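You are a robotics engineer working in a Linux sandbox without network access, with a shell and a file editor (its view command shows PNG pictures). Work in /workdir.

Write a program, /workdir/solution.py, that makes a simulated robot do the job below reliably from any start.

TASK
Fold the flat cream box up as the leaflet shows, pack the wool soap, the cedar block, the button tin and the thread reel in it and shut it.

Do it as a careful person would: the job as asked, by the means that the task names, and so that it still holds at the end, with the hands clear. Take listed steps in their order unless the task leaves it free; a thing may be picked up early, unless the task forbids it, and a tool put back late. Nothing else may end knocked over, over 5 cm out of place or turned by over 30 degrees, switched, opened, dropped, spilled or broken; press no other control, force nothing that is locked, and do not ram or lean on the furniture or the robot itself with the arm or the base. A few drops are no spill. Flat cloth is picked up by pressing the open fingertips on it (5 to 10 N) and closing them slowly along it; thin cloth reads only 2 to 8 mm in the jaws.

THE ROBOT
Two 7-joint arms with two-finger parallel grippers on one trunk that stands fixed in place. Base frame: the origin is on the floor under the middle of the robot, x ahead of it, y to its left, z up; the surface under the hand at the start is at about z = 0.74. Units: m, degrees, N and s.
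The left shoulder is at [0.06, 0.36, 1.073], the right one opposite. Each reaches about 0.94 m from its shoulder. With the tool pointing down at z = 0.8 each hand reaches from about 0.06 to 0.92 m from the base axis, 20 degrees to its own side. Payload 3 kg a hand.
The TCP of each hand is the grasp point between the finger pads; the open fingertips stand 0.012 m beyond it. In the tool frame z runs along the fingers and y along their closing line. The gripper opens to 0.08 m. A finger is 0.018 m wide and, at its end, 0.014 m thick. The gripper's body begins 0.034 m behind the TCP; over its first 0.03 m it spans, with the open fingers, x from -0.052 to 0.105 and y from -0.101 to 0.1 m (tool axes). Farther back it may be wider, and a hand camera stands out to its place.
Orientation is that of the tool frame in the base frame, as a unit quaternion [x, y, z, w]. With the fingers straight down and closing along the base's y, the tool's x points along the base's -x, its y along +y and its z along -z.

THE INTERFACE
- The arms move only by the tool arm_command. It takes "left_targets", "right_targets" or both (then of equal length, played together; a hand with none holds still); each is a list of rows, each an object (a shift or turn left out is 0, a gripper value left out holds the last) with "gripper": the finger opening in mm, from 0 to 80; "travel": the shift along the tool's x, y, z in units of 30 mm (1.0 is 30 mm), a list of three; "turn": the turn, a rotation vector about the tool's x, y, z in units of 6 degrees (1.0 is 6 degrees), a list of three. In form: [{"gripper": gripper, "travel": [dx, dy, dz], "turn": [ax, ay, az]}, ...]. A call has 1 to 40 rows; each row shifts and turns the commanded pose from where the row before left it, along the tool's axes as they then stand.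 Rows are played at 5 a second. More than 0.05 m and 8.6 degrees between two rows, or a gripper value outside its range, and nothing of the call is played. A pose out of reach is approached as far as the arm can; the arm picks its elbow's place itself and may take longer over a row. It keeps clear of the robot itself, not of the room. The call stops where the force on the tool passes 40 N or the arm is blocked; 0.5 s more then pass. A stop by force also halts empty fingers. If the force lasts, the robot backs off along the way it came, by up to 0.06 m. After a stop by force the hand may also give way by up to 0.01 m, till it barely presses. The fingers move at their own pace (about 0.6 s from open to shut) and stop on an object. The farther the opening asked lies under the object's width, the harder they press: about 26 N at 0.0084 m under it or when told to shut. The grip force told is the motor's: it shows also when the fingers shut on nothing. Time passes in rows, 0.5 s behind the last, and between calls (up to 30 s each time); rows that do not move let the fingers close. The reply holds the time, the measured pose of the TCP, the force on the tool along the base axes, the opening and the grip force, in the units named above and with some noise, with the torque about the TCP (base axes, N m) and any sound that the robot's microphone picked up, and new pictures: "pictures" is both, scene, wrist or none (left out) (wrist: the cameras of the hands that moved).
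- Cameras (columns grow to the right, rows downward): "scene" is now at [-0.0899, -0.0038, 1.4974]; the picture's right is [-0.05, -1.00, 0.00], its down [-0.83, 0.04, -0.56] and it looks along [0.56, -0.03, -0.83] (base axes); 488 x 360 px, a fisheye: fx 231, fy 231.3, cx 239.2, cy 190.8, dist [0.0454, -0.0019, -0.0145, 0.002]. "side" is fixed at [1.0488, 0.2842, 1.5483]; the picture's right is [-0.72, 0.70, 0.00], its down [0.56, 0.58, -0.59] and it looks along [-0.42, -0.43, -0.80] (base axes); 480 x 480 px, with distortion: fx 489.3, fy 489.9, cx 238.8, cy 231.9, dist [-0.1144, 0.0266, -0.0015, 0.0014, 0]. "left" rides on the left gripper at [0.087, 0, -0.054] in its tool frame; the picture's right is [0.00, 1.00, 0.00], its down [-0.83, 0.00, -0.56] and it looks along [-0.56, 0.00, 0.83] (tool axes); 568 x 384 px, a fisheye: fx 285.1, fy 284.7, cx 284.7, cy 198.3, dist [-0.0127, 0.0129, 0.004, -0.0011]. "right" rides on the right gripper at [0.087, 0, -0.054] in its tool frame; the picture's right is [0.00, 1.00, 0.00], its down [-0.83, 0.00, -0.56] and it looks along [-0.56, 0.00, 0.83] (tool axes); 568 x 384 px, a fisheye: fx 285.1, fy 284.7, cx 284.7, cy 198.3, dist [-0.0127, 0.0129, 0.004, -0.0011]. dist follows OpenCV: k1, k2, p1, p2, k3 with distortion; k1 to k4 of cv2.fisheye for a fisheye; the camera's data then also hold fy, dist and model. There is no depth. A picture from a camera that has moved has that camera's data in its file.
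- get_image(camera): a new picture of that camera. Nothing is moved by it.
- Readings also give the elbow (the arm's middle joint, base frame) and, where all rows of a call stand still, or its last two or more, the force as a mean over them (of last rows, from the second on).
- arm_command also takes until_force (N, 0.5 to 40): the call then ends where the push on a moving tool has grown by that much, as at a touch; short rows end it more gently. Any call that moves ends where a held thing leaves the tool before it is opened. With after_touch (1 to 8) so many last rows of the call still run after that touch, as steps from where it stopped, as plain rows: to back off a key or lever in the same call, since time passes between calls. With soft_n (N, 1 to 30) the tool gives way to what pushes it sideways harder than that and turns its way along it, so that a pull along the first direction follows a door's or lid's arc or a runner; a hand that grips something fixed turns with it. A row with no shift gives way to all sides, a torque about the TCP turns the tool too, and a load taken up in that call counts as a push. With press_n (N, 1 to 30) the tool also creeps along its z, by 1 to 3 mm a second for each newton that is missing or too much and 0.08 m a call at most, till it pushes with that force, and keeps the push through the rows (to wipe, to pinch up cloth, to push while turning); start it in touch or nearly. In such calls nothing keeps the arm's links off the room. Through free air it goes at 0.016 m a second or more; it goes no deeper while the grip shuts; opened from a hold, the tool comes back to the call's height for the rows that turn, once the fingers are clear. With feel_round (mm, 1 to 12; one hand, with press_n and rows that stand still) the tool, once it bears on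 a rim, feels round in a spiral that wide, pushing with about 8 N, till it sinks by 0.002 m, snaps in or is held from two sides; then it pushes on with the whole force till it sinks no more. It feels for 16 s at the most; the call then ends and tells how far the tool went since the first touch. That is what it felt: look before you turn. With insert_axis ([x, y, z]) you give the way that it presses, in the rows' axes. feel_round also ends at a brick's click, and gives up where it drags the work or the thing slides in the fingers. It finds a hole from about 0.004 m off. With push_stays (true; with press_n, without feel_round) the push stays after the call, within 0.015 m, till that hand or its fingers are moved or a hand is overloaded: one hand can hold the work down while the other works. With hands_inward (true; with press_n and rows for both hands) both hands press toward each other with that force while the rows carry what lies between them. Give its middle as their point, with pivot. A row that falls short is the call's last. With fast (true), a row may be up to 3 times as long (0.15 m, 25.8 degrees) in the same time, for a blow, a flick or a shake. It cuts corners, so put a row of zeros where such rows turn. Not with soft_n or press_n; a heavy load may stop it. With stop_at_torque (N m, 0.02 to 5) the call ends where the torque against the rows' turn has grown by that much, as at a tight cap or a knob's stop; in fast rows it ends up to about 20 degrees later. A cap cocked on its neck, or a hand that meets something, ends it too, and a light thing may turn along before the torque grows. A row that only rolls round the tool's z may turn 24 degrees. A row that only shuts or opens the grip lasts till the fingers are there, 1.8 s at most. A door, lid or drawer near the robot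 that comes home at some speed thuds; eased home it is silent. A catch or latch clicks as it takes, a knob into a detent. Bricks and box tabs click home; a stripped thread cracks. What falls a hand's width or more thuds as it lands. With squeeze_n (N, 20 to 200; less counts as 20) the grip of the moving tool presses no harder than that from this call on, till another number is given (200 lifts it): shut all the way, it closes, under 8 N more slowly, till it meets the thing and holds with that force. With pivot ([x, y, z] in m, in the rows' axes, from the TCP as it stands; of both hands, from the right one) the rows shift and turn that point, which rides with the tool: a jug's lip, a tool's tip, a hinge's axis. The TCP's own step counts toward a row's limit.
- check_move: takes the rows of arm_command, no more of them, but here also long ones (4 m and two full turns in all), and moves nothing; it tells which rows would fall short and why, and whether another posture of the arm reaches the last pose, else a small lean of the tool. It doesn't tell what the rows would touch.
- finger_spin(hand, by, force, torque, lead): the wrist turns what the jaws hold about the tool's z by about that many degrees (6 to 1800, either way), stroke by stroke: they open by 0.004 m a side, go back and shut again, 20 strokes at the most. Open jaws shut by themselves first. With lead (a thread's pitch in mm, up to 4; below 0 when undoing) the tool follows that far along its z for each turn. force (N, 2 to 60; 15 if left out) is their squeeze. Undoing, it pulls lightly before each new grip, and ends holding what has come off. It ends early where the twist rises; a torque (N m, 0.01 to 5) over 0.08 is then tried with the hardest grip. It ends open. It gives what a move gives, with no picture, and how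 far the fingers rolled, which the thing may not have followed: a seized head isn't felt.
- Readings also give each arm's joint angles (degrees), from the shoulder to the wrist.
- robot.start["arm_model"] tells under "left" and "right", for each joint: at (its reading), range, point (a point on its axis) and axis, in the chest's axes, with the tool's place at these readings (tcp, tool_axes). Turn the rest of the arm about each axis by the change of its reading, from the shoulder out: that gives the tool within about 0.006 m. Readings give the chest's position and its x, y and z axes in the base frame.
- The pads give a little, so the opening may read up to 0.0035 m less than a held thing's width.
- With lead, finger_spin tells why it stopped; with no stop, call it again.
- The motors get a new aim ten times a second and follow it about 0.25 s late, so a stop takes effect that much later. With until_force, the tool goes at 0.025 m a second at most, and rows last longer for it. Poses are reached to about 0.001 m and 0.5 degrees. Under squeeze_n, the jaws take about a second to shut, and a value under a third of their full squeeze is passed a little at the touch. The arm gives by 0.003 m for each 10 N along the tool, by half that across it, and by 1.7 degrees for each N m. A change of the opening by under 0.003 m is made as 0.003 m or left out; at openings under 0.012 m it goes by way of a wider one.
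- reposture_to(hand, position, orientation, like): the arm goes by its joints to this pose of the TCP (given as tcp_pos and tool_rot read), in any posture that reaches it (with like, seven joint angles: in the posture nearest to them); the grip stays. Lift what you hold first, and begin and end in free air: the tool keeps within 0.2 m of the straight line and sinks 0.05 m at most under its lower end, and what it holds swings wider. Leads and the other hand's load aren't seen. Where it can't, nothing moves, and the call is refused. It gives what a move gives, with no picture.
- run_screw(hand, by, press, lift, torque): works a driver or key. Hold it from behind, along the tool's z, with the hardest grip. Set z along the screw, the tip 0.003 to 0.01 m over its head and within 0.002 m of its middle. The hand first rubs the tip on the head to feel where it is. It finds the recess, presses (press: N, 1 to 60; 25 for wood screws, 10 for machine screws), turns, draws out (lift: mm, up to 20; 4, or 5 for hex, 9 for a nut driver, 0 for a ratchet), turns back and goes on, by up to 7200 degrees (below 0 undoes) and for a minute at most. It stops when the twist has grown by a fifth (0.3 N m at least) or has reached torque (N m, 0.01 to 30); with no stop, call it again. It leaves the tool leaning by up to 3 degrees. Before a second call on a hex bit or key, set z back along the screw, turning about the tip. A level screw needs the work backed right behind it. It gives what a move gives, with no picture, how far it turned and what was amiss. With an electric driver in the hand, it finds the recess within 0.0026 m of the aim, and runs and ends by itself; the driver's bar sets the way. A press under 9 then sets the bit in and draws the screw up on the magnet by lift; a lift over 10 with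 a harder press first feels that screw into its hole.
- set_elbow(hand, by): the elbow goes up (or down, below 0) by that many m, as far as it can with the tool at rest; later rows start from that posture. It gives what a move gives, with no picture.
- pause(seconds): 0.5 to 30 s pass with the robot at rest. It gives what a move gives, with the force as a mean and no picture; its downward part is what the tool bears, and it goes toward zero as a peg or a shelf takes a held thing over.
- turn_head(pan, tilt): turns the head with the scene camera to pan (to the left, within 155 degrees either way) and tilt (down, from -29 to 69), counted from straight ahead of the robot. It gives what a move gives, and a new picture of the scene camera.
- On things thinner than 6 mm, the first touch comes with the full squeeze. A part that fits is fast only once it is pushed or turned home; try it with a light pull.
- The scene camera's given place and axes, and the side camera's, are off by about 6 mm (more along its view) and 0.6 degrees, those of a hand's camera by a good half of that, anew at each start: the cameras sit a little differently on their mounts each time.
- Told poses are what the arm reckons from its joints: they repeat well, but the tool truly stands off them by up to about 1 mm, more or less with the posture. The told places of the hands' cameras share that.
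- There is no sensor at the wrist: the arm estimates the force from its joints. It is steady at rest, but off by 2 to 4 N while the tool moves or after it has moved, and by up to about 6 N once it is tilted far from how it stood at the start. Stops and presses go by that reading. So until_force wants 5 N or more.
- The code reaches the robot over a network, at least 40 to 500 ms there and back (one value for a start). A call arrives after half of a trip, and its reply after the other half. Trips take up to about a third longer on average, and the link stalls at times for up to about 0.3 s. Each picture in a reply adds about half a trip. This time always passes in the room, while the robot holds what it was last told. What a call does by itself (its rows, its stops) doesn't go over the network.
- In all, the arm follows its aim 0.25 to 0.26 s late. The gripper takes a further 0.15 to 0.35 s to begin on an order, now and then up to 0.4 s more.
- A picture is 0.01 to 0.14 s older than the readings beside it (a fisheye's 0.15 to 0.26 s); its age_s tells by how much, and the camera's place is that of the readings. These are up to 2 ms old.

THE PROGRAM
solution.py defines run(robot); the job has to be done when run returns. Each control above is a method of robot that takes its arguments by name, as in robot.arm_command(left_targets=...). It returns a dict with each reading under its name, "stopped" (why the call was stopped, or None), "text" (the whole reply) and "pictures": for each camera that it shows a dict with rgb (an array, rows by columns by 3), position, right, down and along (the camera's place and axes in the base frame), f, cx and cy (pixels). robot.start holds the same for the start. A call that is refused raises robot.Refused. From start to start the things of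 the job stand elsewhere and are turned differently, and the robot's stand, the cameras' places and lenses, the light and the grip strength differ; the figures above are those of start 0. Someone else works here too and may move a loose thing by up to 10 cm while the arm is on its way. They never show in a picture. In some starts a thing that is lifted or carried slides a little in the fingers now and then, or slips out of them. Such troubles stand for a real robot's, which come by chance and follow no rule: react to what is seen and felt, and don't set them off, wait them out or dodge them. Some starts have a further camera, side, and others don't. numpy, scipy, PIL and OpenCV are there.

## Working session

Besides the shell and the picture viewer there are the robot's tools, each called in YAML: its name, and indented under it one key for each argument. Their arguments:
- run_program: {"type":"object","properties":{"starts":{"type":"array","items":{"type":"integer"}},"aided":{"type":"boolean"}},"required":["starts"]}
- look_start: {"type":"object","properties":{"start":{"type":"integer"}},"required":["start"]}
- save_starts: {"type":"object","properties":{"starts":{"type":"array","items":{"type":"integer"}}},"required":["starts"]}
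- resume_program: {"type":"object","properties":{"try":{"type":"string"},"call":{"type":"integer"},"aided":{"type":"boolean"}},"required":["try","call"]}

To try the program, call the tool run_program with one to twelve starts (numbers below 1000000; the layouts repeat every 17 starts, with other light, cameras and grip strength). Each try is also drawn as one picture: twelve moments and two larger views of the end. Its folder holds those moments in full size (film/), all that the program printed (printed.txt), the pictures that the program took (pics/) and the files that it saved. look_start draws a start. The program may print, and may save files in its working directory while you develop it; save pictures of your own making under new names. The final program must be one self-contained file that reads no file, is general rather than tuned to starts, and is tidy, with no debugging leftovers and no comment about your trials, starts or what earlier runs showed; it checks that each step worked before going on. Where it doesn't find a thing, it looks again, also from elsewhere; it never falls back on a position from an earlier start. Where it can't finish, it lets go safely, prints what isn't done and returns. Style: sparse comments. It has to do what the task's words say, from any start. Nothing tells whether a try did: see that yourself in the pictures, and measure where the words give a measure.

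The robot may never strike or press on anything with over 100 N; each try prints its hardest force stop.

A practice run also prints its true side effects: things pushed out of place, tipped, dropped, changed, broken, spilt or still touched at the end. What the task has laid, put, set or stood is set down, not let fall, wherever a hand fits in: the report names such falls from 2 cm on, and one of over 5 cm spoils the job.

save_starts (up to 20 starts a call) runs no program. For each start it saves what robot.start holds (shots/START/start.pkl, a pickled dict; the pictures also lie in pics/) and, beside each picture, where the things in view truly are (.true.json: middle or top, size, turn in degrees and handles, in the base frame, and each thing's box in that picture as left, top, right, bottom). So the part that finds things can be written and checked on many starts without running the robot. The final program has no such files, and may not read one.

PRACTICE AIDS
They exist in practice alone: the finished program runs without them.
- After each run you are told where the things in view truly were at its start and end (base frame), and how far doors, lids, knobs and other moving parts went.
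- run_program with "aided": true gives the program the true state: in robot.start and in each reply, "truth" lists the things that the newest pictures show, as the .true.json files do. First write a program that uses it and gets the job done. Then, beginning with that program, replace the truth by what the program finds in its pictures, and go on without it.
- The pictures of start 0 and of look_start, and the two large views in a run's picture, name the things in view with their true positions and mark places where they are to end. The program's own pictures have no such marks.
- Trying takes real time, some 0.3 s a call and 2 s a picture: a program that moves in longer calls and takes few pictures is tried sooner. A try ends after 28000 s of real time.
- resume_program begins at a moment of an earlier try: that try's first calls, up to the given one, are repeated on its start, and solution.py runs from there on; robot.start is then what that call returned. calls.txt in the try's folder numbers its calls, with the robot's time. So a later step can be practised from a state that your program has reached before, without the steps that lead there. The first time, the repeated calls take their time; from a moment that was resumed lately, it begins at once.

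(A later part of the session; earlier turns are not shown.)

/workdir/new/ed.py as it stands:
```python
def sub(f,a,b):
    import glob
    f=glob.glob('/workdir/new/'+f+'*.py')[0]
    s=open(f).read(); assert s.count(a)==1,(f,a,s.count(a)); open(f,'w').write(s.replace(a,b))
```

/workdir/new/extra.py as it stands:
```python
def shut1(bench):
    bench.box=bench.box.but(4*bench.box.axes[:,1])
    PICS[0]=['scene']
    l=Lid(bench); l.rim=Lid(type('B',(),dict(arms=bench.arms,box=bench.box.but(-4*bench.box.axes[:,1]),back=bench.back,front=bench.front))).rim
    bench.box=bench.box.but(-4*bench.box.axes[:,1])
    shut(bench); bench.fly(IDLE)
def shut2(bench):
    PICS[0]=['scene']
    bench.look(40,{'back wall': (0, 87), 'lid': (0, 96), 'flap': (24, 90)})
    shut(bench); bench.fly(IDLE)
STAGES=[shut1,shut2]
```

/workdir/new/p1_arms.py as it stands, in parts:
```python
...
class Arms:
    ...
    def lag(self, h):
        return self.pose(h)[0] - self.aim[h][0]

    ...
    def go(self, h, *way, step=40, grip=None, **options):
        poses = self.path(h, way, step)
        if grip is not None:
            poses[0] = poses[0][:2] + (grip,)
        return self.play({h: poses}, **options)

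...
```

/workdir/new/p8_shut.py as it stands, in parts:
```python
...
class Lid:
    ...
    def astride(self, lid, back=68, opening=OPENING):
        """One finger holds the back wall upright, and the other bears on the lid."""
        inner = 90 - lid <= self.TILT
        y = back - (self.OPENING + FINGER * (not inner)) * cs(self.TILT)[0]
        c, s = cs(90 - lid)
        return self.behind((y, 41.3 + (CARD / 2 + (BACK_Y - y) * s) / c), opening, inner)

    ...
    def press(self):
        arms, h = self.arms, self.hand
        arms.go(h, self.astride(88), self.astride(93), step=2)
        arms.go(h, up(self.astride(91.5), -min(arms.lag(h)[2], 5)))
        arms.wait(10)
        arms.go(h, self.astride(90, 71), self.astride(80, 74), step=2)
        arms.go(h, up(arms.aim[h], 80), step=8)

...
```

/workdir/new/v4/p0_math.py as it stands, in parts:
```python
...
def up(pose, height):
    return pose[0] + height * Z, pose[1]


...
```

```bash
cd /workdir/new && ./tr TIP 22 | sed -E 's/ (inner|rim|Lbe|Rbe)=[0-9]+//g' | cut -c1-230
```

```text
13:45:24
=== 171_start157
   593 back=49 lid=56 flap=25(-5)(88); 662 back=62(48) lid=39(55) flap=14(3) Rwing=98(93) Lwing=95(91); 731 back=51 lid=49(55) flap=18(2) Rwing=98(92); 800 back=64(48) lid=37(55) flap=17(3) Rwing=98(91) Lwing=95(90); STOP 830 stop
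590 972 fly<look L[-0.1 140.4 175.5] lag[-0.1 0.4 -0.2] F[-1 0 -1] R[0.5 -60.2 175.7] lag[0.5 -0.1 0 ] F[0 0 0] | [1 -2.2] 0 back=48 Lwing=93 lid=55 flap=-5 TIP[64.1 179.6]
611 993 bring_over<close L[-1.6 110.1 204.8] lag[-0.3 0.1 0.5] F[0 1 -1] r F[-1 -1 14] | [0.4 -1.5] 0 flap=-5 TIP[64.1 179.6]
613 994 bring_over<close L[-0.8 78.8 234 ] lag[0.5 0.1 0.5] F[0 1 -2] r F[-1 -1 13] | [0.4 -1.5] 0 flap=-5 TIP[64.1 179.6]
615 996 bring_over<close L[-0.1 54.9 255.7] lag[0.2 -0.5 0.2] F[0 1 -0] r F[-1 -2 13] | [0.4 -1.5] 0 flap=-5 TIP[64.1 179.6]
619 1000 bring_over<close L[0.9 24.3 82.9] lag[1 -0.1 0.7] F[2 2 3] r F[1 -1 13] | [0.4 -1.5] 0 back=78 Lwing=90 lid=63 flap=-3 TIP[-40.7 138.4]
621 1003 bring_over<close L[0.6 53.9 60 ] lag[0.6 0.5 0.4] F[1 0 -1] r F[1 -1 13] | [0.4 -1.5] 0 back=79 Lwing=90 lid=66 flap=-3 TIP[-47.6 130.9]
623 1005 bring_over<close L[0.3 44.7 46.9] lag[0.4 0.7 0.4] F[0 3 -2] r F[1 -1 13] | [0.4 -1.5] 0 back=85 Lwing=91 lid=72 flap=-3 Rwing=93 TIP[-68.3 103.2]
625 1009 tuck_in<close R[1.4 -61.4 120.3] lag[1.4 -2 0.4] F[1 0 1] | [0.5 -3.5] 0 back=83 Lwing=91 lid=73 flap=-3 Rwing=93 TIP[-66.3 104.9]
627 1012 tuck_in<close R[0.7 -55.2 71.5] lag[0.7 -1.6 0.4] F[2 0 1] | [0.4 -1.5] -1 back=85 Lwing=91 lid=82 flap=9 Rwing=93 TIP[-79 70.4]
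629 1013 tuck_in<close L[0.7 42.8 43.7] lag[0.8 0.8 0.4] F[0 1 2] R[0.7 -56.9 63.7] lag[0.7 -1.5 0.2] F[1 0 2] | [0.5 -2.5] -1 back=86 Lwing=91 lid=85 flap=8 Rwing=93 TIP[-81.2 61.4]
631 1014 tuck_in<close L[0.3 42.8 38.9] lag[0.4 0.8 -0.1] F[2 1 1] R[0.7 -58.2 56.1] lag[0.7 -1.3 -0.1] F[2 -1 2] | [0.5 -2.5] -1 back=86 Lwing=91 lid=88 flap=8 Rwing=93 TIP[-81.9 53.1]
633 1016 tuck_in<close L[0.4 42.5 36.5] lag[0.5 0.5 0.7] F[0 0 1] R[0.5 -59.1 51.5] lag[0.5 -1.4 0.6] F[0 1 3] | [0.5 -2.5] -1 back=86 Lwing=91 lid=90 flap=8 Rwing=93 TIP[-82.4 47.5]
635 1017 tuck_in<close L[0.5 42.5 33.5] lag[0.6 0.5 0.9] F[0 1 2] R[0.9 -59.3 48 ] lag[0.9 -1.1 0.4] F[1 1 3] | [0.5 -2.5] -1 back=87 Lwing=91 lid=91 flap=8 Rwing=93 TIP[-82.6 43.6]
637 1020 tuck_in<close R[0.7 -93.6 57.3] lag[0.6 -1.2 -0.4] F[1 1 1] | [0.5 -2.5] -1 back=86 Lwing=91 lid=85 flap=6 Rwing=93 TIP[-80.2 65.2]
639 1021 press<close L[0.7 42 26.6] lag[0.8 0 1.4] F[1 -1 1] | [0.5 -2.5] -1 back=87 Lwing=91 lid=92 flap=5 Rwing=93 TIP[-82.7 44.7]
641 1022 press<close L[0.7 42 26.4] lag[0.8 0 1.3] F[1 0 2] | [0.5 -2.5] -1 back=87 Lwing=91 lid=92 flap=3 Rwing=93 TIP[-82.7 45.3]
644 1035 press<close L[0.7 48.3 36.6] lag[0.8 0.3 0.9] F[0 1 -2] | [0.5 -2.5] -1 back=85 Lwing=91 lid=81 flap=3 Rwing=93 TIP[-77.4 77.9]
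646 1038 press<close L[0.6 48 116.7] lag[0.7 0 1 ] F[0 -1 -2] | [0.5 -4.5] -1 back=62 Lwing=91 lid=63 flap=3 Rwing=93 TIP[-2.6 160.6]
650 1041 fly<look L[1.5 46.9 213.7] lag[0.9 -1.1 0.2] F[0 -2 -2] R[0.4 -94.5 213.2] lag[-0.2 -1.1 -0.3] F[1 0 2] | [0.5 -4.5] -1 Lwing=91 flap=3 Rwing=93 TIP[59.5 178.9]
652 1042 fly<look L[0.2 78.2 216.4] lag[1 -0.4 0.4] F[0 0 -1] R[1 -62 221.4] lag[0.9 -2 -0.5] F[2 -1 -0] | [0.5 -4.5] -1 Lwing=91 flap=3 Rwing=93 TIP[59.5 178.9]
654 1044 fly<look L[0.1 109.5 219.3] lag[1 0.2 0.5] F[1 -1 0] R[0.6 -60.8 221.6] lag[0.6 -0.8 -0.3] F[0 -1 -0] | [0.5 -4.5] -1 Lwing=91 flap=3 Rwing=93 TIP[59.5 178.9]
656 1045 fly<look L[0.7 132.3 221.9] lag[1.1 -0.2 0.8] F[-1 -1 -0] R[0.6 -60.7 221.6] lag[0.6 -0.7 -0.3] F[0 -2 -1] | [0.5 -4.5] -1 Lwing=91 flap=3 Rwing=93 TIP[59.5 178.9]
```

```bash
cd /workdir/runs && grep -v "look " 171*/log.txt | cut -c1-160; sed -E 's/ o[0-9.]+ l[0-9]+ e-[0-9]+ j[^|]*/ /; s/<action//; s/ (inner|rim|Lbe|Rbe|Lwing|Rwing)=[0-9]+//g' 171*/trace.txt | awk '$1>=815 && $1<=840' | cut -c1-200
```

```text
   STOP 830 stopped in row 2 (left hand): the force on the tool passed its limit at 47 N (the readings are from after the 
shutting the lid: stopped in row 2 (left hand): the force on the tool passed its limit at 47 N (the readings are from after the stop); the commanded pose is now
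   STOP 884 stopped in row 3 (left hand): the force on the tool passed its limit at 50 N (the readings are from after the 
shutting the lid: stopped in row 3 (left hand): the force on the tool passed its limit at 50 N (the readings are from after the stop); the commanded pose is now
   STOP 938 stopped in row 2 (left hand): the force on the tool passed its limit at 46 N (the readings are from after the 
shutting the lid: stopped in row 2 (left hand): the force on the tool passed its limit at 46 N (the readings are from after the stop); the commanded pose is now
<run_path>.Failed: shutting the lid did not work ['drive', 'shut2', 'shut', 'persist']
816 1280 hold<close R[-0.6 -59.9 46.8] lag[0.8 -0.2 6.1] F[-2 0 20] g70 | [-0.4 -1.6] 1 back=48 Lside=92 lid=55 flap=3 TIP[58.7 178.8]
818 1281 bring_over<close L[-2.3 113.3 242.5] lag[-0.6 -0.9 -0.5] F[-1 0 -1] g79 r F[-1 0 19] | [-0.4 -1.6] 1 back=48 Lside=92 lid=55 flap=3 TIP[58.7 178.8]
820 1283 bring_over<close L[-1.9 83.8 257.9] lag[-0.4 -0.9 0.5] F[0 0 -1] g79 r F[-2 -1 20] | [-0.4 -1.6] 1 back=48 Lside=92 lid=55 flap=3 TIP[58.7 178.8]
822 1284 bring_over<close L[-1.1 62.1 268.8] lag[-0.6 -0.8 0.4] F[1 1 0] g79 r F[-1 -1 20] | [-0.4 -1.6] 1 back=48 Lside=92 lid=55 flap=3 TIP[58.7 178.8]
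824 1286 bring_over<close L[-0.7 88.3 202.7] lag[-0.7 -0.4 -0.4] F[1 2 -1] g0 r F[-1 -1 20] | [-0.4 -1.6] 1 Lside=92 lid=55 flap=3
826 1289 bring_over<close L[0 36.6 108.5] lag[0 0.1 0.1] F[1 0 0] g0 r F[-1 0 20] | [-0.4 -1.6] 1 Lside=92 lid=64 flap=3 TIP[-6.6 158.2]
828 1291 bring_over<close L[1.6 56.4 76.4] lag[1.6 3.6 16.5] F[-8 11 33] g80 r F[1 0 18] | [0.6 -1.6] 1 back=69 lid=65 flap=3 TIP[-25.4 147.2]
830 1292 bring_over<close L[3.9 53.2 77.3] lag[0 0 0] F[1 3 5] g79 | [0.6 -3.6] 1 back=70 lid=64 flap=3 TIP[-25.8 147.4]
832 1294 close<<lambda> L[-2 242.8 218.5] lag[-1.9 -2.5 1.6] F[0 0 -2] g80 | [0.6 -3.6] 1 back=48 Lside=92 lid=55
834 1296 ease_off<attempt L[-1.5 243 218.6] lag[-1.4 -2.3 1.7] F[-1 -1 -2] g80 R[0.9 -60.4 47 ] lag[0.6 0.7 0.2] F[1 0 3] g80 | [0.6 -3.6] 1 back=48 Lside=92 lid=55
836 1297 ease_off<attempt L[-2.7 240.7 224.1] lag[-1.3 -2.3 1.5] F[-1 1 -1] g80 R[0.9 -59.4 49.9] lag[0 1 -1.1] F[0 -2 2] g80 | [0.6 -3.6] 1 back=48 Lside=92 lid=55
838 1299 fly<look L[-2.7 240.5 226 ] lag[-1.3 -2.5 1.5] F[0 0 0] g80 R[1.7 -59.8 225.7] lag[0.8 0.6 -0.6] F[1 0 2] g80 | [0.6 -3.6] 1 Lside=92 lid=55 flap=3
840 1300 fly<look L[-3.1 214.8 227.7] lag[-1 -2.4 1.3] F[-1 1 -0] g80 R[1.6 -59.5 228.1] lag[1.2 0.3 -0.7] F[1 -1 1] g80 | [0.6 -3.6] 1 Lside=92 lid=55 flap=3
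```

```bash
cd /workdir/new && python3 - <<'E'
from ed import sub
sub('p8',"""{'back wall': (0, 87), 'lid': (0, 96), 'flap': (24, 90)}""","""{'back wall': (0, 87), 'lid': (0, 96), 'flap': (0, 90)}""")
E
sed -i "s/'flap': (24, 90)/'flap': (0, 90)/" extra.py
./bld 158_start157 588 shut2 shut2; awk '$1>=637 && $1<=672' ../runs/169*/trace.txt | cut -c1-90; grep "look " ../runs/169*/log.txt | cut -c1-200 | head -5
```

```text
637 1017 tuck_in<close L[3.8 45.7 52.5] lag[0 0 0] F[-1 4 6] g60 R[0.5 -59.5 46.8] lag[0 0
639 1020 close<<lambda> L[-0.6 244.2 214.9] lag[-0.6 -1 -2.1] F[1 0 -1] g57 o0.3 l385 e-28
641 1022 ease_off<attempt L[-0.5 245.3 215 ] lag[-0.5 0.1 -2 ] F[1 0 -1] g73 R[0.6 -58.7 4
643 1022 ease_off<attempt L[-0.4 245.3 217.1] lag[0.1 0 -1.9] F[0 1 -0] g73 R[0.8 -57.9 52
645 1025 fly<look L[-0.9 245.3 216.4] lag[-0.4 0 -2.6] F[1 0 0] g73 R[0.1 -57.9 214.8] lag
647 1026 fly<look L[-1.6 209.7 217.5] lag[0 -0.3 -2.2] F[0 0 -0] g80 R[-0.3 -59.4 222.8] l
649 1028 fly<look L[-2.5 174.4 218.7] lag[-1.3 -0.7 -2 ] F[0 1 -1] g80 R[-0.3 -59.3 223 ] 
651 1029 fly<look L[-0.5 148.4 219.8] lag[-0.1 -0.4 -1.8] F[1 -1 -1] g80 R[-0.2 -59.4 222.
653 1030 fly<look L[-0.5 139.6 220 ] lag[-0.5 -0.3 -2 ] F[0 0 -2] g80 R[-0.1 -59.6 222.9] 
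655 1032 reposture_to right [0.257, -0.3088, 1.328] [2.1, 25.5, 32.3, 102.4, -16.2, 56.6, 
658 1063 come_down<hold R[-1.5 -72.8 200.5] lag[0.1 0.3 0.1] F[1 0 1] g70 o0.3 l349 e-338 
660 1064 come_down<hold R[-0.7 -86.9 179 ] lag[0 -0.4 0.1] F[1 0 2] g70 o0.4 l349 e-378 j[
662 1066 set_elbow right [0.25, -0.3262, 1.3362] [-0.9, 22.6, 26.4, 117.0, 31.1, 34.2, -91
663 1067 come_down<hold R[0.1 -100.5 158 ] lag[0.1 -0.1 0.1] F[1 0 2] g70 o0.1 l349 e-357 
665 1068 come_down<hold R[0 -80.3 130.4] lag[0 0.1 0 ] F[1 0 2] g70 o0.1 l349 e-351 j[52 3
667 1069 come_down<hold R[-0.2 -60.7 103.9] lag[-0.2 -0.3 1 ] F[0 -1 3] g70 o0.1 l349 e-34
669 1070 come_down<hold R[-0.6 -60.9 103.2] lag[-0.6 -0.5 0.3] F[0 -1 3] g70 o0.1 l349 e-3
671 1072 come_down<hold R[1.2 -59.6 56.6] lag[1.2 0.8 0.7] F[1 0 2] g70 o0.1 l349 e-345 j[
  look 593 ag=0.66 at [616.3  28.5 741.4] -0.2 err [-0.7  1.5] -0.2 rim=82(90) inner=97(89) back=49(48) lid=56(55) flap=25(-5)
  look 657 ag=0.62 at [618.5  28.5 741.4] -0.3 err [-0.5  1.5] -0.3 rim=82(90) inner=97(89) back=49(48) lid=54(55) flap=59(56) Rwing=98(94) Lwing=95(91)
  look 657 ag=0.66 at [618.7  28.6 741.4] -0.3 err [-0.3  1.6] -0.3 rim=82(90) inner=97(89) back=49(48) lid=57(55) flap=42(56) Rwing=98(94) Lwing=95(91)
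  look 657 ag=0.52 at [618.7  37.6 741.4] -0.3 err [-0.3 10.6] -0.3 rim=82(90) inner=97(89) back=61(48) lid=49(55) flap=37(56) Rwing=98(94) Lwing=95(91)
  look 657 ag=0.64 at [618.9  28.6 741.4] -0.4 err [-0.1  1.6] -0.4 rim=82(90) inner=97(89) back=50(48) lid=55(55) flap=51(56) Rwing=98(94) Lwing=95(91)
```

resume_program:
  try: "169_start157"
  call: 650
  aided: true

```text
start 157: the program ran to its end; ended at 1301 s after 197 calls; force stops 1, the hardest at 44 N; side effects: none; picture: runs/172_start157/film.png
truly, at the start (base frame, m): flat cream box middle [0.627, 0.084, 0.741], turned -8.0 degrees; wool soap middle [0.792, -0.119, 0.749], turned 122.0 degrees; flat cream box inside top [0.628, 0.086, 0.743], turned -8.0 degrees; cedar block middle [0.829, 0.187, 0.749], turned -78.0 degrees; button tin middle [0.454, 0.202, 0.749], turned -39.0 degrees; thread reel middle [0.449, 0.06, 0.75], turned -165.0 degrees; flat cream box left lid wing middle [0.562, 0.265, 0.741], turned to 0.0 degrees (shut 90.0, open 0.0); flat cream box inner wall middle [0.608, -0.046, 0.741], turned to 0.0 degrees (shut 90.0, open 0.0); flat cream box lid flap middle [0.663, 0.325, 0.741], turned to -0.0 degrees (shut 90.0, open 0.0); flat cream box wall top middle [0.611, -0.024, 0.741], turned to 0.0 degrees (shut 90.0, open 0.0); flat cream box left front ear middle [0.515, 0.012, 0.741], turned to 0.0 degrees (shut 90.0, open 0.0); flat cream box front wall middle [0.615, -0.001, 0.741], turned to -0.0 degrees (shut 90.0, open 0.0); flat cream box lid middle [0.652, 0.249, 0.741], turned to -0.0 degrees (shut 90.0, open 0.0); flat cream box left back ear middle [0.54, 0.183, 0.741], turned to 0.0 degrees (shut 90.0, open 0.0); flat cream box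 right front ear middle [0.714, -0.018, 0.741], turned to -0.0 degrees (shut 90.0, open 0.0); flat cream box back wall middle [0.64, 0.169, 0.741], turned to -0.0 degrees (shut 90.0, open 0.0)
truly, at the end (base frame, m): flat cream box middle [0.618, 0.027, 0.741], turned -1.0 degrees; box leaflet middle [0.708, -0.378, 0.873], turned 167.0 degrees; flat cream box back wall middle [0.619, 0.095, 0.761], turned to 86.5 degrees (shut 90.0, open 0.0); flat cream box lid middle [0.619, 0.034, 0.782], turned to 91.6 degrees (shut 90.0, open 0.0); flat cream box wall top middle [0.618, -0.037, 0.781], turned to 90.5 degrees (shut 90.0, open 0.0)
truly, parts that move: flat cream box left lid wing turns from 90 (shut) to 0 (open) degrees: 0 at the start, 0 to 90.9 on the way, 88.7 at the end; flat cream box inner wall turns from 90 (shut) to 0 (open) degrees: 0 at the start, 0 to 89 on the way, 88.5 at the end; flat cream box lid flap turns from 90 (shut) to 0 (open) degrees: -0 at the start, -0 to 105 on the way, 87.1 at the end; flat cream box wall top turns from 90 (shut) to 0 (open) degrees: 0 at the start, 0 to 90.5 on the way, 90.5 at the end; flat cream box left front ear turns from 90 (shut) to 0 (open) degrees: 0 at the start, 0 to 89.5 on the way, 89.5 at the end; flat cream box front wall turns from 90 (shut) to 0 (open) degrees: -0 at the start, -0 to 89.3 on the way, 89.2 at the end; flat cream box lid turns from 90 (shut) to 0 (open) degrees: -0 at the start, -0 to 92.1 on the way, 91.6 at the end; flat cream box left back ear turns from 90 (shut) to 0 (open) degrees: 0 at the start, 0 to 104.9 on the way, 89.3 at the end
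```

```bash
cd /workdir/new && ./tr "tuck_in|press|bring_over.*g60" 14 | sed -E 's/ (inner|rim|Lbe|Rbe|Lwing|Rwing)=[0-9]+//g' | cut -c1-230
```

```text
13:53:38
=== 172_start157
  shut2 785  | 596 back=51 lid=56 flap=45(56)(94)(88)(91); 665 back=92(87) lid=85(92)(92)(89)(89); 722 back=86 lid=90(92) ag0.57; 779 back=87 lid=93(92)
   
628 1067 tuck_in<close R[0.2 -59.4 121 ] lag[0.2 0.1 1.1] F[0 -1 2] | [0.3 -3.5] 0 back=84 lid=73 flap=52 TIP[-67.6 75 ]
630 1071 tuck_in<close R[0.9 -55.5 71.9] lag[0.9 -1.9 0.8] F[0 -6 3] | [0.3 0.5] 0 back=84 lid=74 flap=93 TIP[-52.3 59.1]
632 1072 tuck_in<close L[1 45.8 45.2] lag[1 3.8 1.9] F[0 7 3] R[0.8 -56.3 65.1] lag[0.8 -1.6 1.6] F[1 -5 2] | [0.3 -0.5] 0 back=84 lid=75 flap=100 TIP[-49.5 55.3]
634 1073 tuck_in<close L[1.2 44.8 42.1] lag[1.2 2.8 3.1] F[0 6 5] R[1 -56.7 57.3] lag[1 -1.6 1.1] F[0 -6 2] | [0.3 -0.5] 0 back=84 lid=77 flap=105 TIP[-47.7 48.3]
636 1074 tuck_in<close L[1.1 44.7 38.2] lag[1.1 2.7 2.4] F[0 4 5] R[1 -58.1 51.7] lag[1 -1.3 0.8] F[1 -4 2] | [0.3 -0.5] 0 back=85 lid=80 flap=105 TIP[-48.5 40.7]
638 1076 tuck_in<close L[0.9 43.9 35.7] lag[0.9 1.9 3.1] F[0 7 6] R[0.5 -60.1 48.6] lag[0.5 -2.3 1 ] F[1 -5 1] | [0.3 -0.5] -1 back=85 lid=83 flap=102 TIP[-49.9 35.2]
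640 1078 tuck_in<close R[-0.4 -91.8 58.6] lag[-0.4 0.5 0.8] F[1 0 2] | [-0.7 -3.5] -1 back=86 lid=84 flap=90 TIP[-56.6 33.2]
642 1080 press<close L[-0.2 41.3 26.2] lag[-0.2 -0.6 1 ] F[2 -2 3] | [-0.7 -3.5] -1 back=86 lid=92 flap=87 TIP[-55.9 14.6]
644 1081 press<close L[-0.2 41.3 26.2] lag[-0.2 -0.6 0.7] F[2 -2 3] | [-0.7 -2.5] -1 back=86 lid=92 flap=87 TIP[-55.9 14.6]
647 1094 press<close L[-0.2 47.9 35.8] lag[-0.2 -0.1 0.1] F[1 0 -1] | [-0.7 -2.5] -1 back=87 lid=92 flap=87 TIP[-55.9 13.5]
649 1096 press<close L[0 47.9 115.2] lag[0 0 -0.5] F[0 0 -1] | [-0.7 -2.5] -1 back=87 lid=92 flap=87 TIP[-55.9 13.5]
695 1159 press<close L[0.5 42.9 26.3] lag[0.5 0.9 1.1] F[1 -1 0] r F[-1 0 16] | [0.6 -1.4] 0 back=87 lid=92 flap=87 TIP[-56 13.9]
697 1160 press<close L[0.4 43 26.3] lag[0.4 1 0.9] F[1 -1 0] r F[-1 0 16] | [0.6 -1.4] 0 back=87 lid=92 flap=87 TIP[-56 13.9]
700 1172 press<close L[0.2 48.9 36.4] lag[0.2 0.8 0.7] F[0 -1 -2] r F[-1 -1 16] | [0.6 -1.4] 0 back=87 lid=92 flap=87 TIP[-56 13.9]
```

```bash
cd /workdir/new && python3 - <<'E'
from ed import sub
sub('p8',"""    def press(self):
        arms, h = self.arms, self.hand
        arms.go(h, self.astride(88), self.astride(93), step=2)
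        arms.go(h, up(self.astride(91.5), -min(arms.lag(h)[2], 5)))
""","""    def press(self, lid):
        arms, h = self.arms, self.hand
        arms.go(h, self.astride(88), self.astride(lid + 1.5), step=2)
        arms.go(h, up(self.astride(lid), -min(arms.lag(h)[2], 5)))
""")
sub('p8',"""            self.press()
""","""            self.press(91.5 if self.angle < 81 else 93)
""")
E
./bld 158_start157 549 shut1 shut1
```

```text
(no output)
```

resume_program:
  try: "158_start157"
  call: 549
  aided: true

```text
start 157: the program ran to its end; ended at 983 s after 78 calls; force stops 0; side effects: none; picture: runs/173_start157/film.png
truly, at the start (base frame, m): flat cream box middle [0.627, 0.084, 0.741], turned -8.0 degrees; wool soap middle [0.792, -0.119, 0.749], turned 122.0 degrees; flat cream box inside top [0.628, 0.086, 0.743], turned -8.0 degrees; cedar block middle [0.829, 0.187, 0.749], turned -78.0 degrees; button tin middle [0.454, 0.202, 0.749], turned -39.0 degrees; thread reel middle [0.449, 0.06, 0.75], turned -165.0 degrees; flat cream box left lid wing middle [0.562, 0.265, 0.741], turned to 0.0 degrees (shut 90.0, open 0.0); flat cream box inner wall middle [0.608, -0.046, 0.741], turned to 0.0 degrees (shut 90.0, open 0.0); flat cream box lid flap middle [0.663, 0.325, 0.741], turned to -0.0 degrees (shut 90.0, open 0.0); flat cream box wall top middle [0.611, -0.024, 0.741], turned to 0.0 degrees (shut 90.0, open 0.0); flat cream box left front ear middle [0.515, 0.012, 0.741], turned to 0.0 degrees (shut 90.0, open 0.0); flat cream box front wall middle [0.615, -0.001, 0.741], turned to -0.0 degrees (shut 90.0, open 0.0); flat cream box lid middle [0.652, 0.249, 0.741], turned to -0.0 degrees (shut 90.0, open 0.0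); flat cream box left back ear middle [0.54, 0.183, 0.741], turned to 0.0 degrees (shut 90.0, open 0.0); flat cream box right front ear middle [0.714, -0.018, 0.741], turned to -0.0 degrees (shut 90.0, open 0.0); flat cream box back wall middle [0.64, 0.169, 0.741], turned to -0.0 degrees (shut 90.0, open 0.0)
truly, at the end (base frame, m): flat cream box middle [0.616, 0.027, 0.741], turned -1.0 degrees; wool soap middle [0.653, 0.018, 0.752], turned 180.0 degrees; flat cream box inside top [0.616, 0.028, 0.743], turned -1.0 degrees; cedar block middle [0.581, 0.015, 0.752], turned -1.0 degrees; button tin middle [0.586, 0.06, 0.752], turned -40.0 degrees; thread reel middle [0.648, 0.063, 0.753], turned -166.0 degrees; box leaflet middle [0.708, -0.378, 0.873], turned 167.0 degrees; flat cream box back wall middle [0.617, 0.095, 0.761], turned to 86.6 degrees (shut 90.0, open 0.0); flat cream box left back ear middle [0.557, 0.091, 0.761], turned to 89.2 degrees (shut 90.0, open 0.0); flat cream box right back ear middle [0.676, 0.09, 0.761], turned to 89.2 degrees (shut 90.0, open 0.0); flat cream box wall top middle [0.615, -0.037, 0.781], turned to 80.8 degrees (shut 90.0, open 0.0); flat cream box lid middle [0.616, 0.034, 0.782], turned to 91.5 degrees (shut 90.0, open 0.0)
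truly, parts that move: flat cream box left lid wing turns from 90 (shut) to 0 (open) degrees: 0 at the start, 0 to 158 on the way, 93.8 at the end; flat cream box inner wall turns from 90 (shut) to 0 (open) degrees: 0 at the start, 0 to 106.9 on the way, 98 at the end; flat cream box lid flap turns from 90 (shut) to 0 (open) degrees: -0 at the start, -0.4 to 110.2 on the way, 87.3 at the end; flat cream box wall top turns from 90 (shut) to 0 (open) degrees: 0 at the start, 0 to 98.7 on the way, 80.8 at the end; flat cream box left front ear turns from 90 (shut) to 0 (open) degrees: 0 at the start, -33.5 to 160.6 on the way, 89.5 at the end; flat cream box front wall turns from 90 (shut) to 0 (open) degrees: -0 at the start, -0 to 90.9 on the way, 89.3 at the end; flat cream box lid turns from 90 (shut) to 0 (open) degrees: -0 at the start, -0 to 91.5 on the way, 91.5 at the end; flat cream box left back ear turns from 90 (shut) to 0 (open) degrees: 0 at the start, -33.4 to 158.2 on the way, 89.2 at the end
```

```bash
cd /workdir/new && ./tr "tuck_in|press|bring_over" 24 | sed -E 's/ (inner|rim|Lbe|Rbe|Lwing|Rwing)=[0-9]+//g' | cut -c1-230
```

```text
14:09:26
=== 173_start157
  shut1 627  | 621 back=87 lid=93
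   
568 915 bring_over<close L[-1.8 187.6 174.6] lag[-0.4 -0.5 0.8] F[0 0 -2] r F[-3 -1 20] | [0 -1.2] -1 
570 916 bring_over<close L[-1.9 235.8 174.7] lag[-0.7 0 0.6] F[1 -2 -0] r F[-2 -2 19] | [0 -1.2] -1
572 918 bring_over<close L[-1.3 271.7 174.9] lag[-0.9 -0.2 0.4] F[0 -1 -1] r F[-2 -1 19] | [0 -1.2] 0
574 920 bring_over<close L[-0.3 265.7 99.2] lag[-0.3 0 0.4] F[0 0 -1] r F[-3 -1 19] | [0 -1.2] 0
576 923 bring_over<close L[-0.3 91.4 139.6] lag[-0.2 -0.3 0.3] F[1 3 -0] r F[-3 -1 20] | [0 -1.2] 0 lid=7
578 926 bring_over<close L[0.3 53.1 60.5] lag[0.3 -0.2 0.9] F[-1 1 1] r F[-2 -1 19] | [0 -1.2] 0 back=91 lid=51 TIP[-60 113.2]
580 928 bring_over<close L[0.1 43.8 53.5] lag[0 -0.2 0.7] F[1 3 -0] r F[-2 -1 19] | [0 -1.2] 0 back=91 lid=59 TIP[-68.4 95.9]
582 932 tuck_in<close R[0.2 -49.5 130.7] lag[0.2 0.7 -1.1] F[2 -1 3] | [0 -2.2] -1 back=91 lid=59 TIP[-68.1 96.4]
584 935 tuck_in<close R[0.6 -52.4 82.4] lag[0.5 -2.6 0.7] F[1 -7 5] | [1 0.8] -1 back=85 lid=68 flap=92 TIP[-51.5 69.8]
586 937 tuck_in<close L[1.7 44.4 51.8] lag[1.6 2.4 2.9] F[0 6 3] R[0.3 -52.5 72.1] lag[0.2 -1 -0.6] F[1 -5 2] | [1 0.8] -1 back=88 lid=64 flap=110 TIP[-45.1 66.9]
588 938 tuck_in<close L[2 43.5 47.1] lag[1.9 1.6 3.7] F[1 5 5] R[0.9 -56.4 62.9] lag[0.9 -1 -0.6] F[2 -4 3] | [1 0.8] -1 back=90 lid=66 flap=110 TIP[-47.9 59 ]
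590 940 tuck_in<close L[2.2 43.7 42.9] lag[2.1 1.8 3.8] F[3 4 6] R[0.3 -57.8 54.7] lag[0.3 -0.9 -1.5] F[1 -3 2] | [1 0.8] -1 back=90 lid=71 flap=110 TIP[-48.5 50.8]
592 941 tuck_in<close L[2.1 44 39.8] lag[2 2 3.9] F[2 4 5] R[0.1 -57.8 49.8] lag[0.1 -0.2 -1.1] F[2 -4 1] | [1 0.8] -1 back=89 lid=75 flap=110 TIP[-48 44.9]
594 942 tuck_in<close L[2.4 44.4 36.9] lag[2.3 2.4 4.2] F[1 7 6] R[0 -58.7 46.6] lag[0 -0.5 -1 ] F[2 -4 2] | [1 0.8] -1 back=87 lid=80 flap=108 TIP[-48.3 38.2]
596 945 tuck_in<close R[0 -91.3 56.9] lag[0 1 -0.9] F[0 0 2] | [0 -2.2] -1 back=86 lid=82 flap=91 TIP[-56.7 36.8]
598 946 press<close L[1.2 41.6 27.6] lag[1.2 -0.3 2.4] F[3 -1 4] | [0 -2.2] -1 back=86 lid=90 flap=88 TIP[-56 18]
600 947 press<close L[1.1 41.8 26.9] lag[1.1 -0.1 2.8] F[2 0 4] | [0 -2.2] -1 back=86 lid=91 flap=88 TIP[-56 16.5]
603 960 press<close L[0.6 46.9 36.7] lag[0.6 -1 1 ] F[1 -1 -3] | [0 -2.2] -1 back=87 lid=92 flap=87 TIP[-55.9 14.8]
605 963 press<close L[0.2 47.7 116 ] lag[0.2 -0.3 0.3] F[0 -1 -2] | [0 -2.2] -1 back=87 lid=92 flap=87 TIP[-55.9 14.8]
```

```bash
cd /workdir/new && cp extra.py extra.shut && cp extra.plain extra.py && ./fin && cp ../solution.py final_v5.py && mkdir -p v5 && cp p[0-9]_*.py v5/
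```

```text
unused: ['_', '__init__']
fit_box {'fix'}
2008 lines; longest 134 ; triple blanks 0
[]
```

run_program:
  starts: [150,142,144,146,148,153,155,156,167,174,185,186]

```text
start 150: the program ran to its end; ended at 900 s after 502 calls; force stops 0; side effects: none; picture: runs/174_start150/film.png
truly, at the start (base frame, m): flat cream box middle [0.585, -0.102, 0.741], turned 166.0 degrees; wool soap middle [0.8, -0.014, 0.749], turned -3.0 degrees; flat cream box inside top [0.585, -0.104, 0.743], turned 166.0 degrees; cedar block middle [0.749, -0.266, 0.749], turned -28.0 degrees; button tin middle [0.431, -0.004, 0.749], turned 24.0 degrees; thread reel middle [0.396, -0.222, 0.75], turned -8.0 degrees; flat cream box right lid wing middle [0.456, -0.246, 0.741], turned to 0.0 degrees (shut 90.0, open 0.0); flat cream box lid middle [0.546, -0.265, 0.741], turned to -0.0 degrees (shut 90.0, open 0.0); flat cream box right back ear middle [0.467, -0.162, 0.741], turned to 0.0 degrees (shut 90.0, open 0.0); flat cream box lid flap middle [0.528, -0.339, 0.741], turned to 0.0 degrees (shut 90.0, open 0.0); flat cream box right front ear middle [0.507, 0.007, 0.741], turned to -0.0 degrees (shut 90.0, open 0.0); flat cream box back wall middle [0.565, -0.186, 0.741], turned to -0.0 degrees (shut 90.0, open 0.0); box leaflet middle [0.591, -0.488, 0.873], turned 173.0 degrees; flat cream box right side middle [0.487, -0.078, 0.741], turned to 0.0 degrees (shut 90.0, open 0.0); flat cream box left lid wing middle [0.634, -0.289, 0.741], turned to 0.0 degrees (shut 90.0, open 0.0); flat cream box left back ear middle [0.663, -0.209, 0.741], turned to 0.0 degrees (shut 90.0, open 0.0)
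truly, at the end (base frame, m): flat cream box middle [0.58, 0.013, 0.741], turned 179.0 degrees; wool soap middle [0.544, 0.021, 0.752], turned 0.0 degrees; flat cream box inside top [0.58, 0.011, 0.743], turned 179.0 degrees; cedar block middle [0.614, 0.022, 0.752], turned -1.0 degrees; button tin middle [0.61, -0.022, 0.752], turned 23.0 degrees; thread reel middle [0.546, -0.022, 0.753], turned -9.0 degrees; box leaflet middle [0.591, -0.488, 0.873], turned 173.0 degrees; flat cream box wall top middle [0.581, 0.076, 0.781], turned to 81.3 degrees (shut 90.0, open 0.0); flat cream box front wall middle [0.581, 0.08, 0.761], turned to 89.3 degrees (shut 90.0, open 0.0); flat cream box inner wall middle [0.581, 0.073, 0.762], turned to 97.5 degrees (shut 90.0, open 0.0); flat cream box left front ear middle [0.638, 0.075, 0.761], turned to 89.5 degrees (shut 90.0, open 0.0); flat cream box lid flap middle [0.581, 0.068, 0.763], turned to 85.2 degrees (shut 90.0, open 0.0); flat cream box right front ear middle [0.523, 0.077, 0.761], turned to 89.5 degrees (shut 90.0, open 0.0)
truly, parts that move: flat cream box right lid wing turns from 90 (shut) to 0 (open) degrees: 0 at the start, 0 to 158.2 on the way, 93.7 at the end; flat cream box lid turns from 90 (shut) to 0 (open) degrees: -0 at the start, -0 to 94.1 on the way, 94.1 at the end; flat cream box right back ear turns from 90 (shut) to 0 (open) degrees: 0 at the start, -47.6 to 152.4 on the way, 89.2 at the end; flat cream box lid flap turns from 90 (shut) to 0 (open) degrees: 0 at the start, 0 to 106.9 on the way, 85.2 at the end; flat cream box right front ear turns from 90 (shut) to 0 (open) degrees: -0 at the start, -47.6 to 160.9 on the way, 89.5 at the end; flat cream box back wall turns from 90 (shut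) to 0 (open) degrees: -0 at the start, -0.1 to 90.7 on the way, 86.8 at the end; flat cream box right side turns from 90 (shut) to 0 (open) degrees: 0 at the start, 0 to 151.2 on the way, 89.7 at the end; flat cream box left lid wing turns from 90 (shut) to 0 (open) degrees: 0 at the start, 0 to 162.8 on the way, 96.2 at the end

start 142: the program ran to its end; ended at 1009 s after 587 calls; force stops 0; side effects: none; picture: runs/174_start142/film.png
truly, at the start (base frame, m): flat cream box middle [0.642, 0.014, 0.741], turned 157.0 degrees; wool soap middle [0.834, 0.102, 0.749], turned 171.0 degrees; flat cream box inside top [0.641, 0.012, 0.743], turned 157.0 degrees; cedar block middle [0.825, -0.099, 0.749], turned 134.0 degrees; button tin middle [0.393, 0.032, 0.749], turned 109.0 degrees; thread reel middle [0.484, 0.082, 0.75], turned 93.0 degrees; flat cream box lid flap middle [0.547, -0.211, 0.741], turned to 0.0 degrees (shut 90.0, open 0.0); flat cream box right front ear middle [0.583, 0.133, 0.741], turned to -0.0 degrees (shut 90.0, open 0.0); box leaflet middle [0.616, -0.431, 0.873], turned -165.0 degrees; flat cream box lid middle [0.577, -0.141, 0.741], turned to -0.0 degrees (shut 90.0, open 0.0); flat cream box right lid wing middle [0.492, -0.107, 0.741], turned to 0.0 degrees (shut 90.0, open 0.0); flat cream box left lid wing middle [0.66, -0.178, 0.741], turned to 0.0 degrees (shut 90.0, open 0.0); flat cream box right side middle [0.549, 0.053, 0.741], turned to 0.0 degrees (shut 90.0, open 0.0); flat cream box inner wall middle [0.693, 0.135, 0.741], turned to 0.0 degrees (shut 90.0, open 0.0); flat cream box wall top middle [0.685, 0.114, 0.741], turned to -0.0 degrees (shut 90.0, open 0.0); flat cream box front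 wall middle [0.676, 0.093, 0.741], turned to -0.0 degrees (shut 90.0, open 0.0)
truly, at the end (base frame, m): flat cream box middle [0.592, -0.124, 0.742], turned 178.0 degrees; wool soap middle [0.834, 0.102, 0.749], turned 171.0 degrees; flat cream box inside top [0.592, -0.126, 0.743], turned 178.0 degrees; cedar block middle [0.825, -0.099, 0.749], turned 134.0 degrees; button tin middle [0.38, -0.046, 0.749], turned 104.0 degrees; thread reel middle [0.385, 0.103, 0.75], turned 93.0 degrees; box leaflet middle [0.622, -0.482, 0.873], turned -174.0 degrees; flat cream box lid flap middle [0.584, -0.368, 0.742], turned to -0.0 degrees (shut 90.0, open 0.0); flat cream box lid middle [0.587, -0.291, 0.742], turned to 0.0 degrees (shut 90.0, open 0.0); flat cream box left lid wing middle [0.678, -0.296, 0.742], turned to 0.1 degrees (shut 90.0, open 0.0); flat cream box left back ear middle [0.65, -0.19, 0.762], turned to 88.3 degrees (shut 90.0, open 0.0); flat cream box right lid wing middle [0.495, -0.291, 0.742], turned to 0.1 degrees (shut 90.0, open 0.0); flat cream box right back ear middle [0.53, -0.186, 0.761], turned to 88.0 degrees (shut 90.0, open 0.0); flat cream box back wall middle [0.589, -0.21, 0.742], turned to -0.0 degrees (shut 90.0, open 0.0); flat cream box left side middle [0.674, -0.126, 0.761], turned to 87.9 degrees (shut 90.0, open 0.0); flat cream box right side middle [0.51, -0.121, 0.761], turned to 89.4 degrees (shut 90.0, open 0.0)
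truly, parts that move: flat cream box lid flap turns from 90 (shut) to 0 (open) degrees: 0 at the start, 0 to 0 on the way, -0 at the end; flat cream box right front ear turns from 90 (shut) to 0 (open) degrees: -0 at the start, -45.1 to 156.7 on the way, 89.4 at the end; flat cream box lid turns from 90 (shut) to 0 (open) degrees: -0 at the start, -0 to 0.5 on the way, 0 at the end; flat cream box right lid wing turns from 90 (shut) to 0 (open) degrees: 0 at the start, 0 to 0.1 on the way, 0.1 at the end; flat cream box left lid wing turns from 90 (shut) to 0 (open) degrees: 0 at the start, 0 to 0.1 on the way, 0.1 at the end; flat cream box right side turns from 90 (shut) to 0 (open) degrees: 0 at the start, 0 to 150.5 on the way, 89.4 at the end; flat cream box inner wall turns from 90 (shut) to 0 (open) degrees: 0 at the start, 0 to 108.2 on the way, 61.9 at the end; flat cream box wall top turns from 90 (shut) to 0 (open) degrees: -0 at the start, -3.3 to 98.5 on the way, 22.3 at the end
rolling the front wall: the inner wall has caught on something
rolling the front wall: the inner wall has caught on something
rolling the front wall: the inner wall has caught on something
rolling the front wall: the inner wall has caught on something
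rolling the front wall: the inner wall has caught on something
rolling the front wall: the inner wall has caught on something
rolling the front wall: the inner wall has caught on something
rolling the front wall: the inner wall has caught on something
rolling the front wall: the inner wall has caught on something
rolling the front wall: the inner wall has caught on something
rolling the front wall: the inner wall has caught on something
Stopped: rolling the front wall did not work. Not done: the front wall, the lid's wings, the lid's flap, fetching the things, the back wall, packing, shutting the lid.

start 144: the program ran to its end; ended at 915 s after 494 calls; force stops 0; side effects: none; picture: runs/174_start144/film.png
truly, at the start (base frame, m): flat cream box middle [0.553, 0.043, 0.741], turned -178.0 degrees; wool soap middle [0.828, -0.059, 0.749], turned -1.0 degrees; flat cream box inside top [0.553, 0.041, 0.743], turned -178.0 degrees; cedar block middle [0.793, -0.144, 0.749], turned 5.0 degrees; button tin middle [0.335, 0.14, 0.749], turned 158.0 degrees; thread reel middle [0.363, -0.063, 0.75], turned -16.0 degrees; flat cream box right lid wing middle [0.468, -0.13, 0.741], turned to 0.0 degrees (shut 90.0, open 0.0); flat cream box lid flap middle [0.563, -0.201, 0.741], turned to 0.0 degrees (shut 90.0, open 0.0); flat cream box lid middle [0.56, -0.124, 0.741], turned to 0.0 degrees (shut 90.0, open 0.0); box leaflet middle [0.549, -0.414, 0.873], turned -173.0 degrees; flat cream box right back ear middle [0.455, -0.047, 0.741], turned to 0.0 degrees (shut 90.0, open 0.0); flat cream box back wall middle [0.556, -0.043, 0.741], turned to -0.0 degrees (shut 90.0, open 0.0); flat cream box left lid wing middle [0.651, -0.123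, 0.741], turned to 0.0 degrees (shut 90.0, open 0.0); flat cream box left back ear middle [0.657, -0.038, 0.741], turned to 0.0 degrees (shut 90.0, open 0.0); flat cream box right side middle [0.452, 0.039, 0.741], turned to 0.0 degrees (shut 90.0, open 0.0); flat cream box inner wall middle [0.547, 0.175, 0.741], turned to 0.0 degrees (shut 90.0, open 0.0)
truly, at the end (base frame, m): flat cream box middle [0.575, 0.074, 0.741], turned -179.0 degrees; wool soap middle [0.539, 0.082, 0.752], turned 1.0 degrees; flat cream box inside top [0.575, 0.073, 0.743], turned -179.0 degrees; cedar block middle [0.611, 0.087, 0.752], turned 1.0 degrees; button tin middle [0.607, 0.041, 0.752], turned 158.0 degrees; thread reel middle [0.544, 0.039, 0.753], turned -15.0 degrees; box leaflet middle [0.549, -0.414, 0.873], turned -173.0 degrees; flat cream box wall top middle [0.575, 0.138, 0.781], turned to 81.2 degrees (shut 90.0, open 0.0); flat cream box front wall middle [0.575, 0.141, 0.761], turned to 89.3 degrees (shut 90.0, open 0.0); flat cream box left front ear middle [0.632, 0.138, 0.761], turned to 89.5 degrees (shut 90.0, open 0.0); flat cream box inner wall middle [0.575, 0.134, 0.762], turned to 97.6 degrees (shut 90.0, open 0.0); flat cream box lid flap middle [0.575, 0.13, 0.761], turned to 84.5 degrees (shut 90.0, open 0.0); flat cream box right front ear middle [0.517, 0.137, 0.761], turned to 89.5 degrees (shut 90.0, open 0.0); flat cream box lid middle [0.575, 0.067, 0.779], turned to 94.9 degrees (shut 90.0, open 0.0); flat cream box left side middle [0.657, 0.075, 0.761], turned to 89.4 degrees (shut 90.0, open 0.0); flat cream box left lid wing middle [0.65, 0.07, 0.764], turned to 98.1 degrees (shut 90.0, open 0.0)
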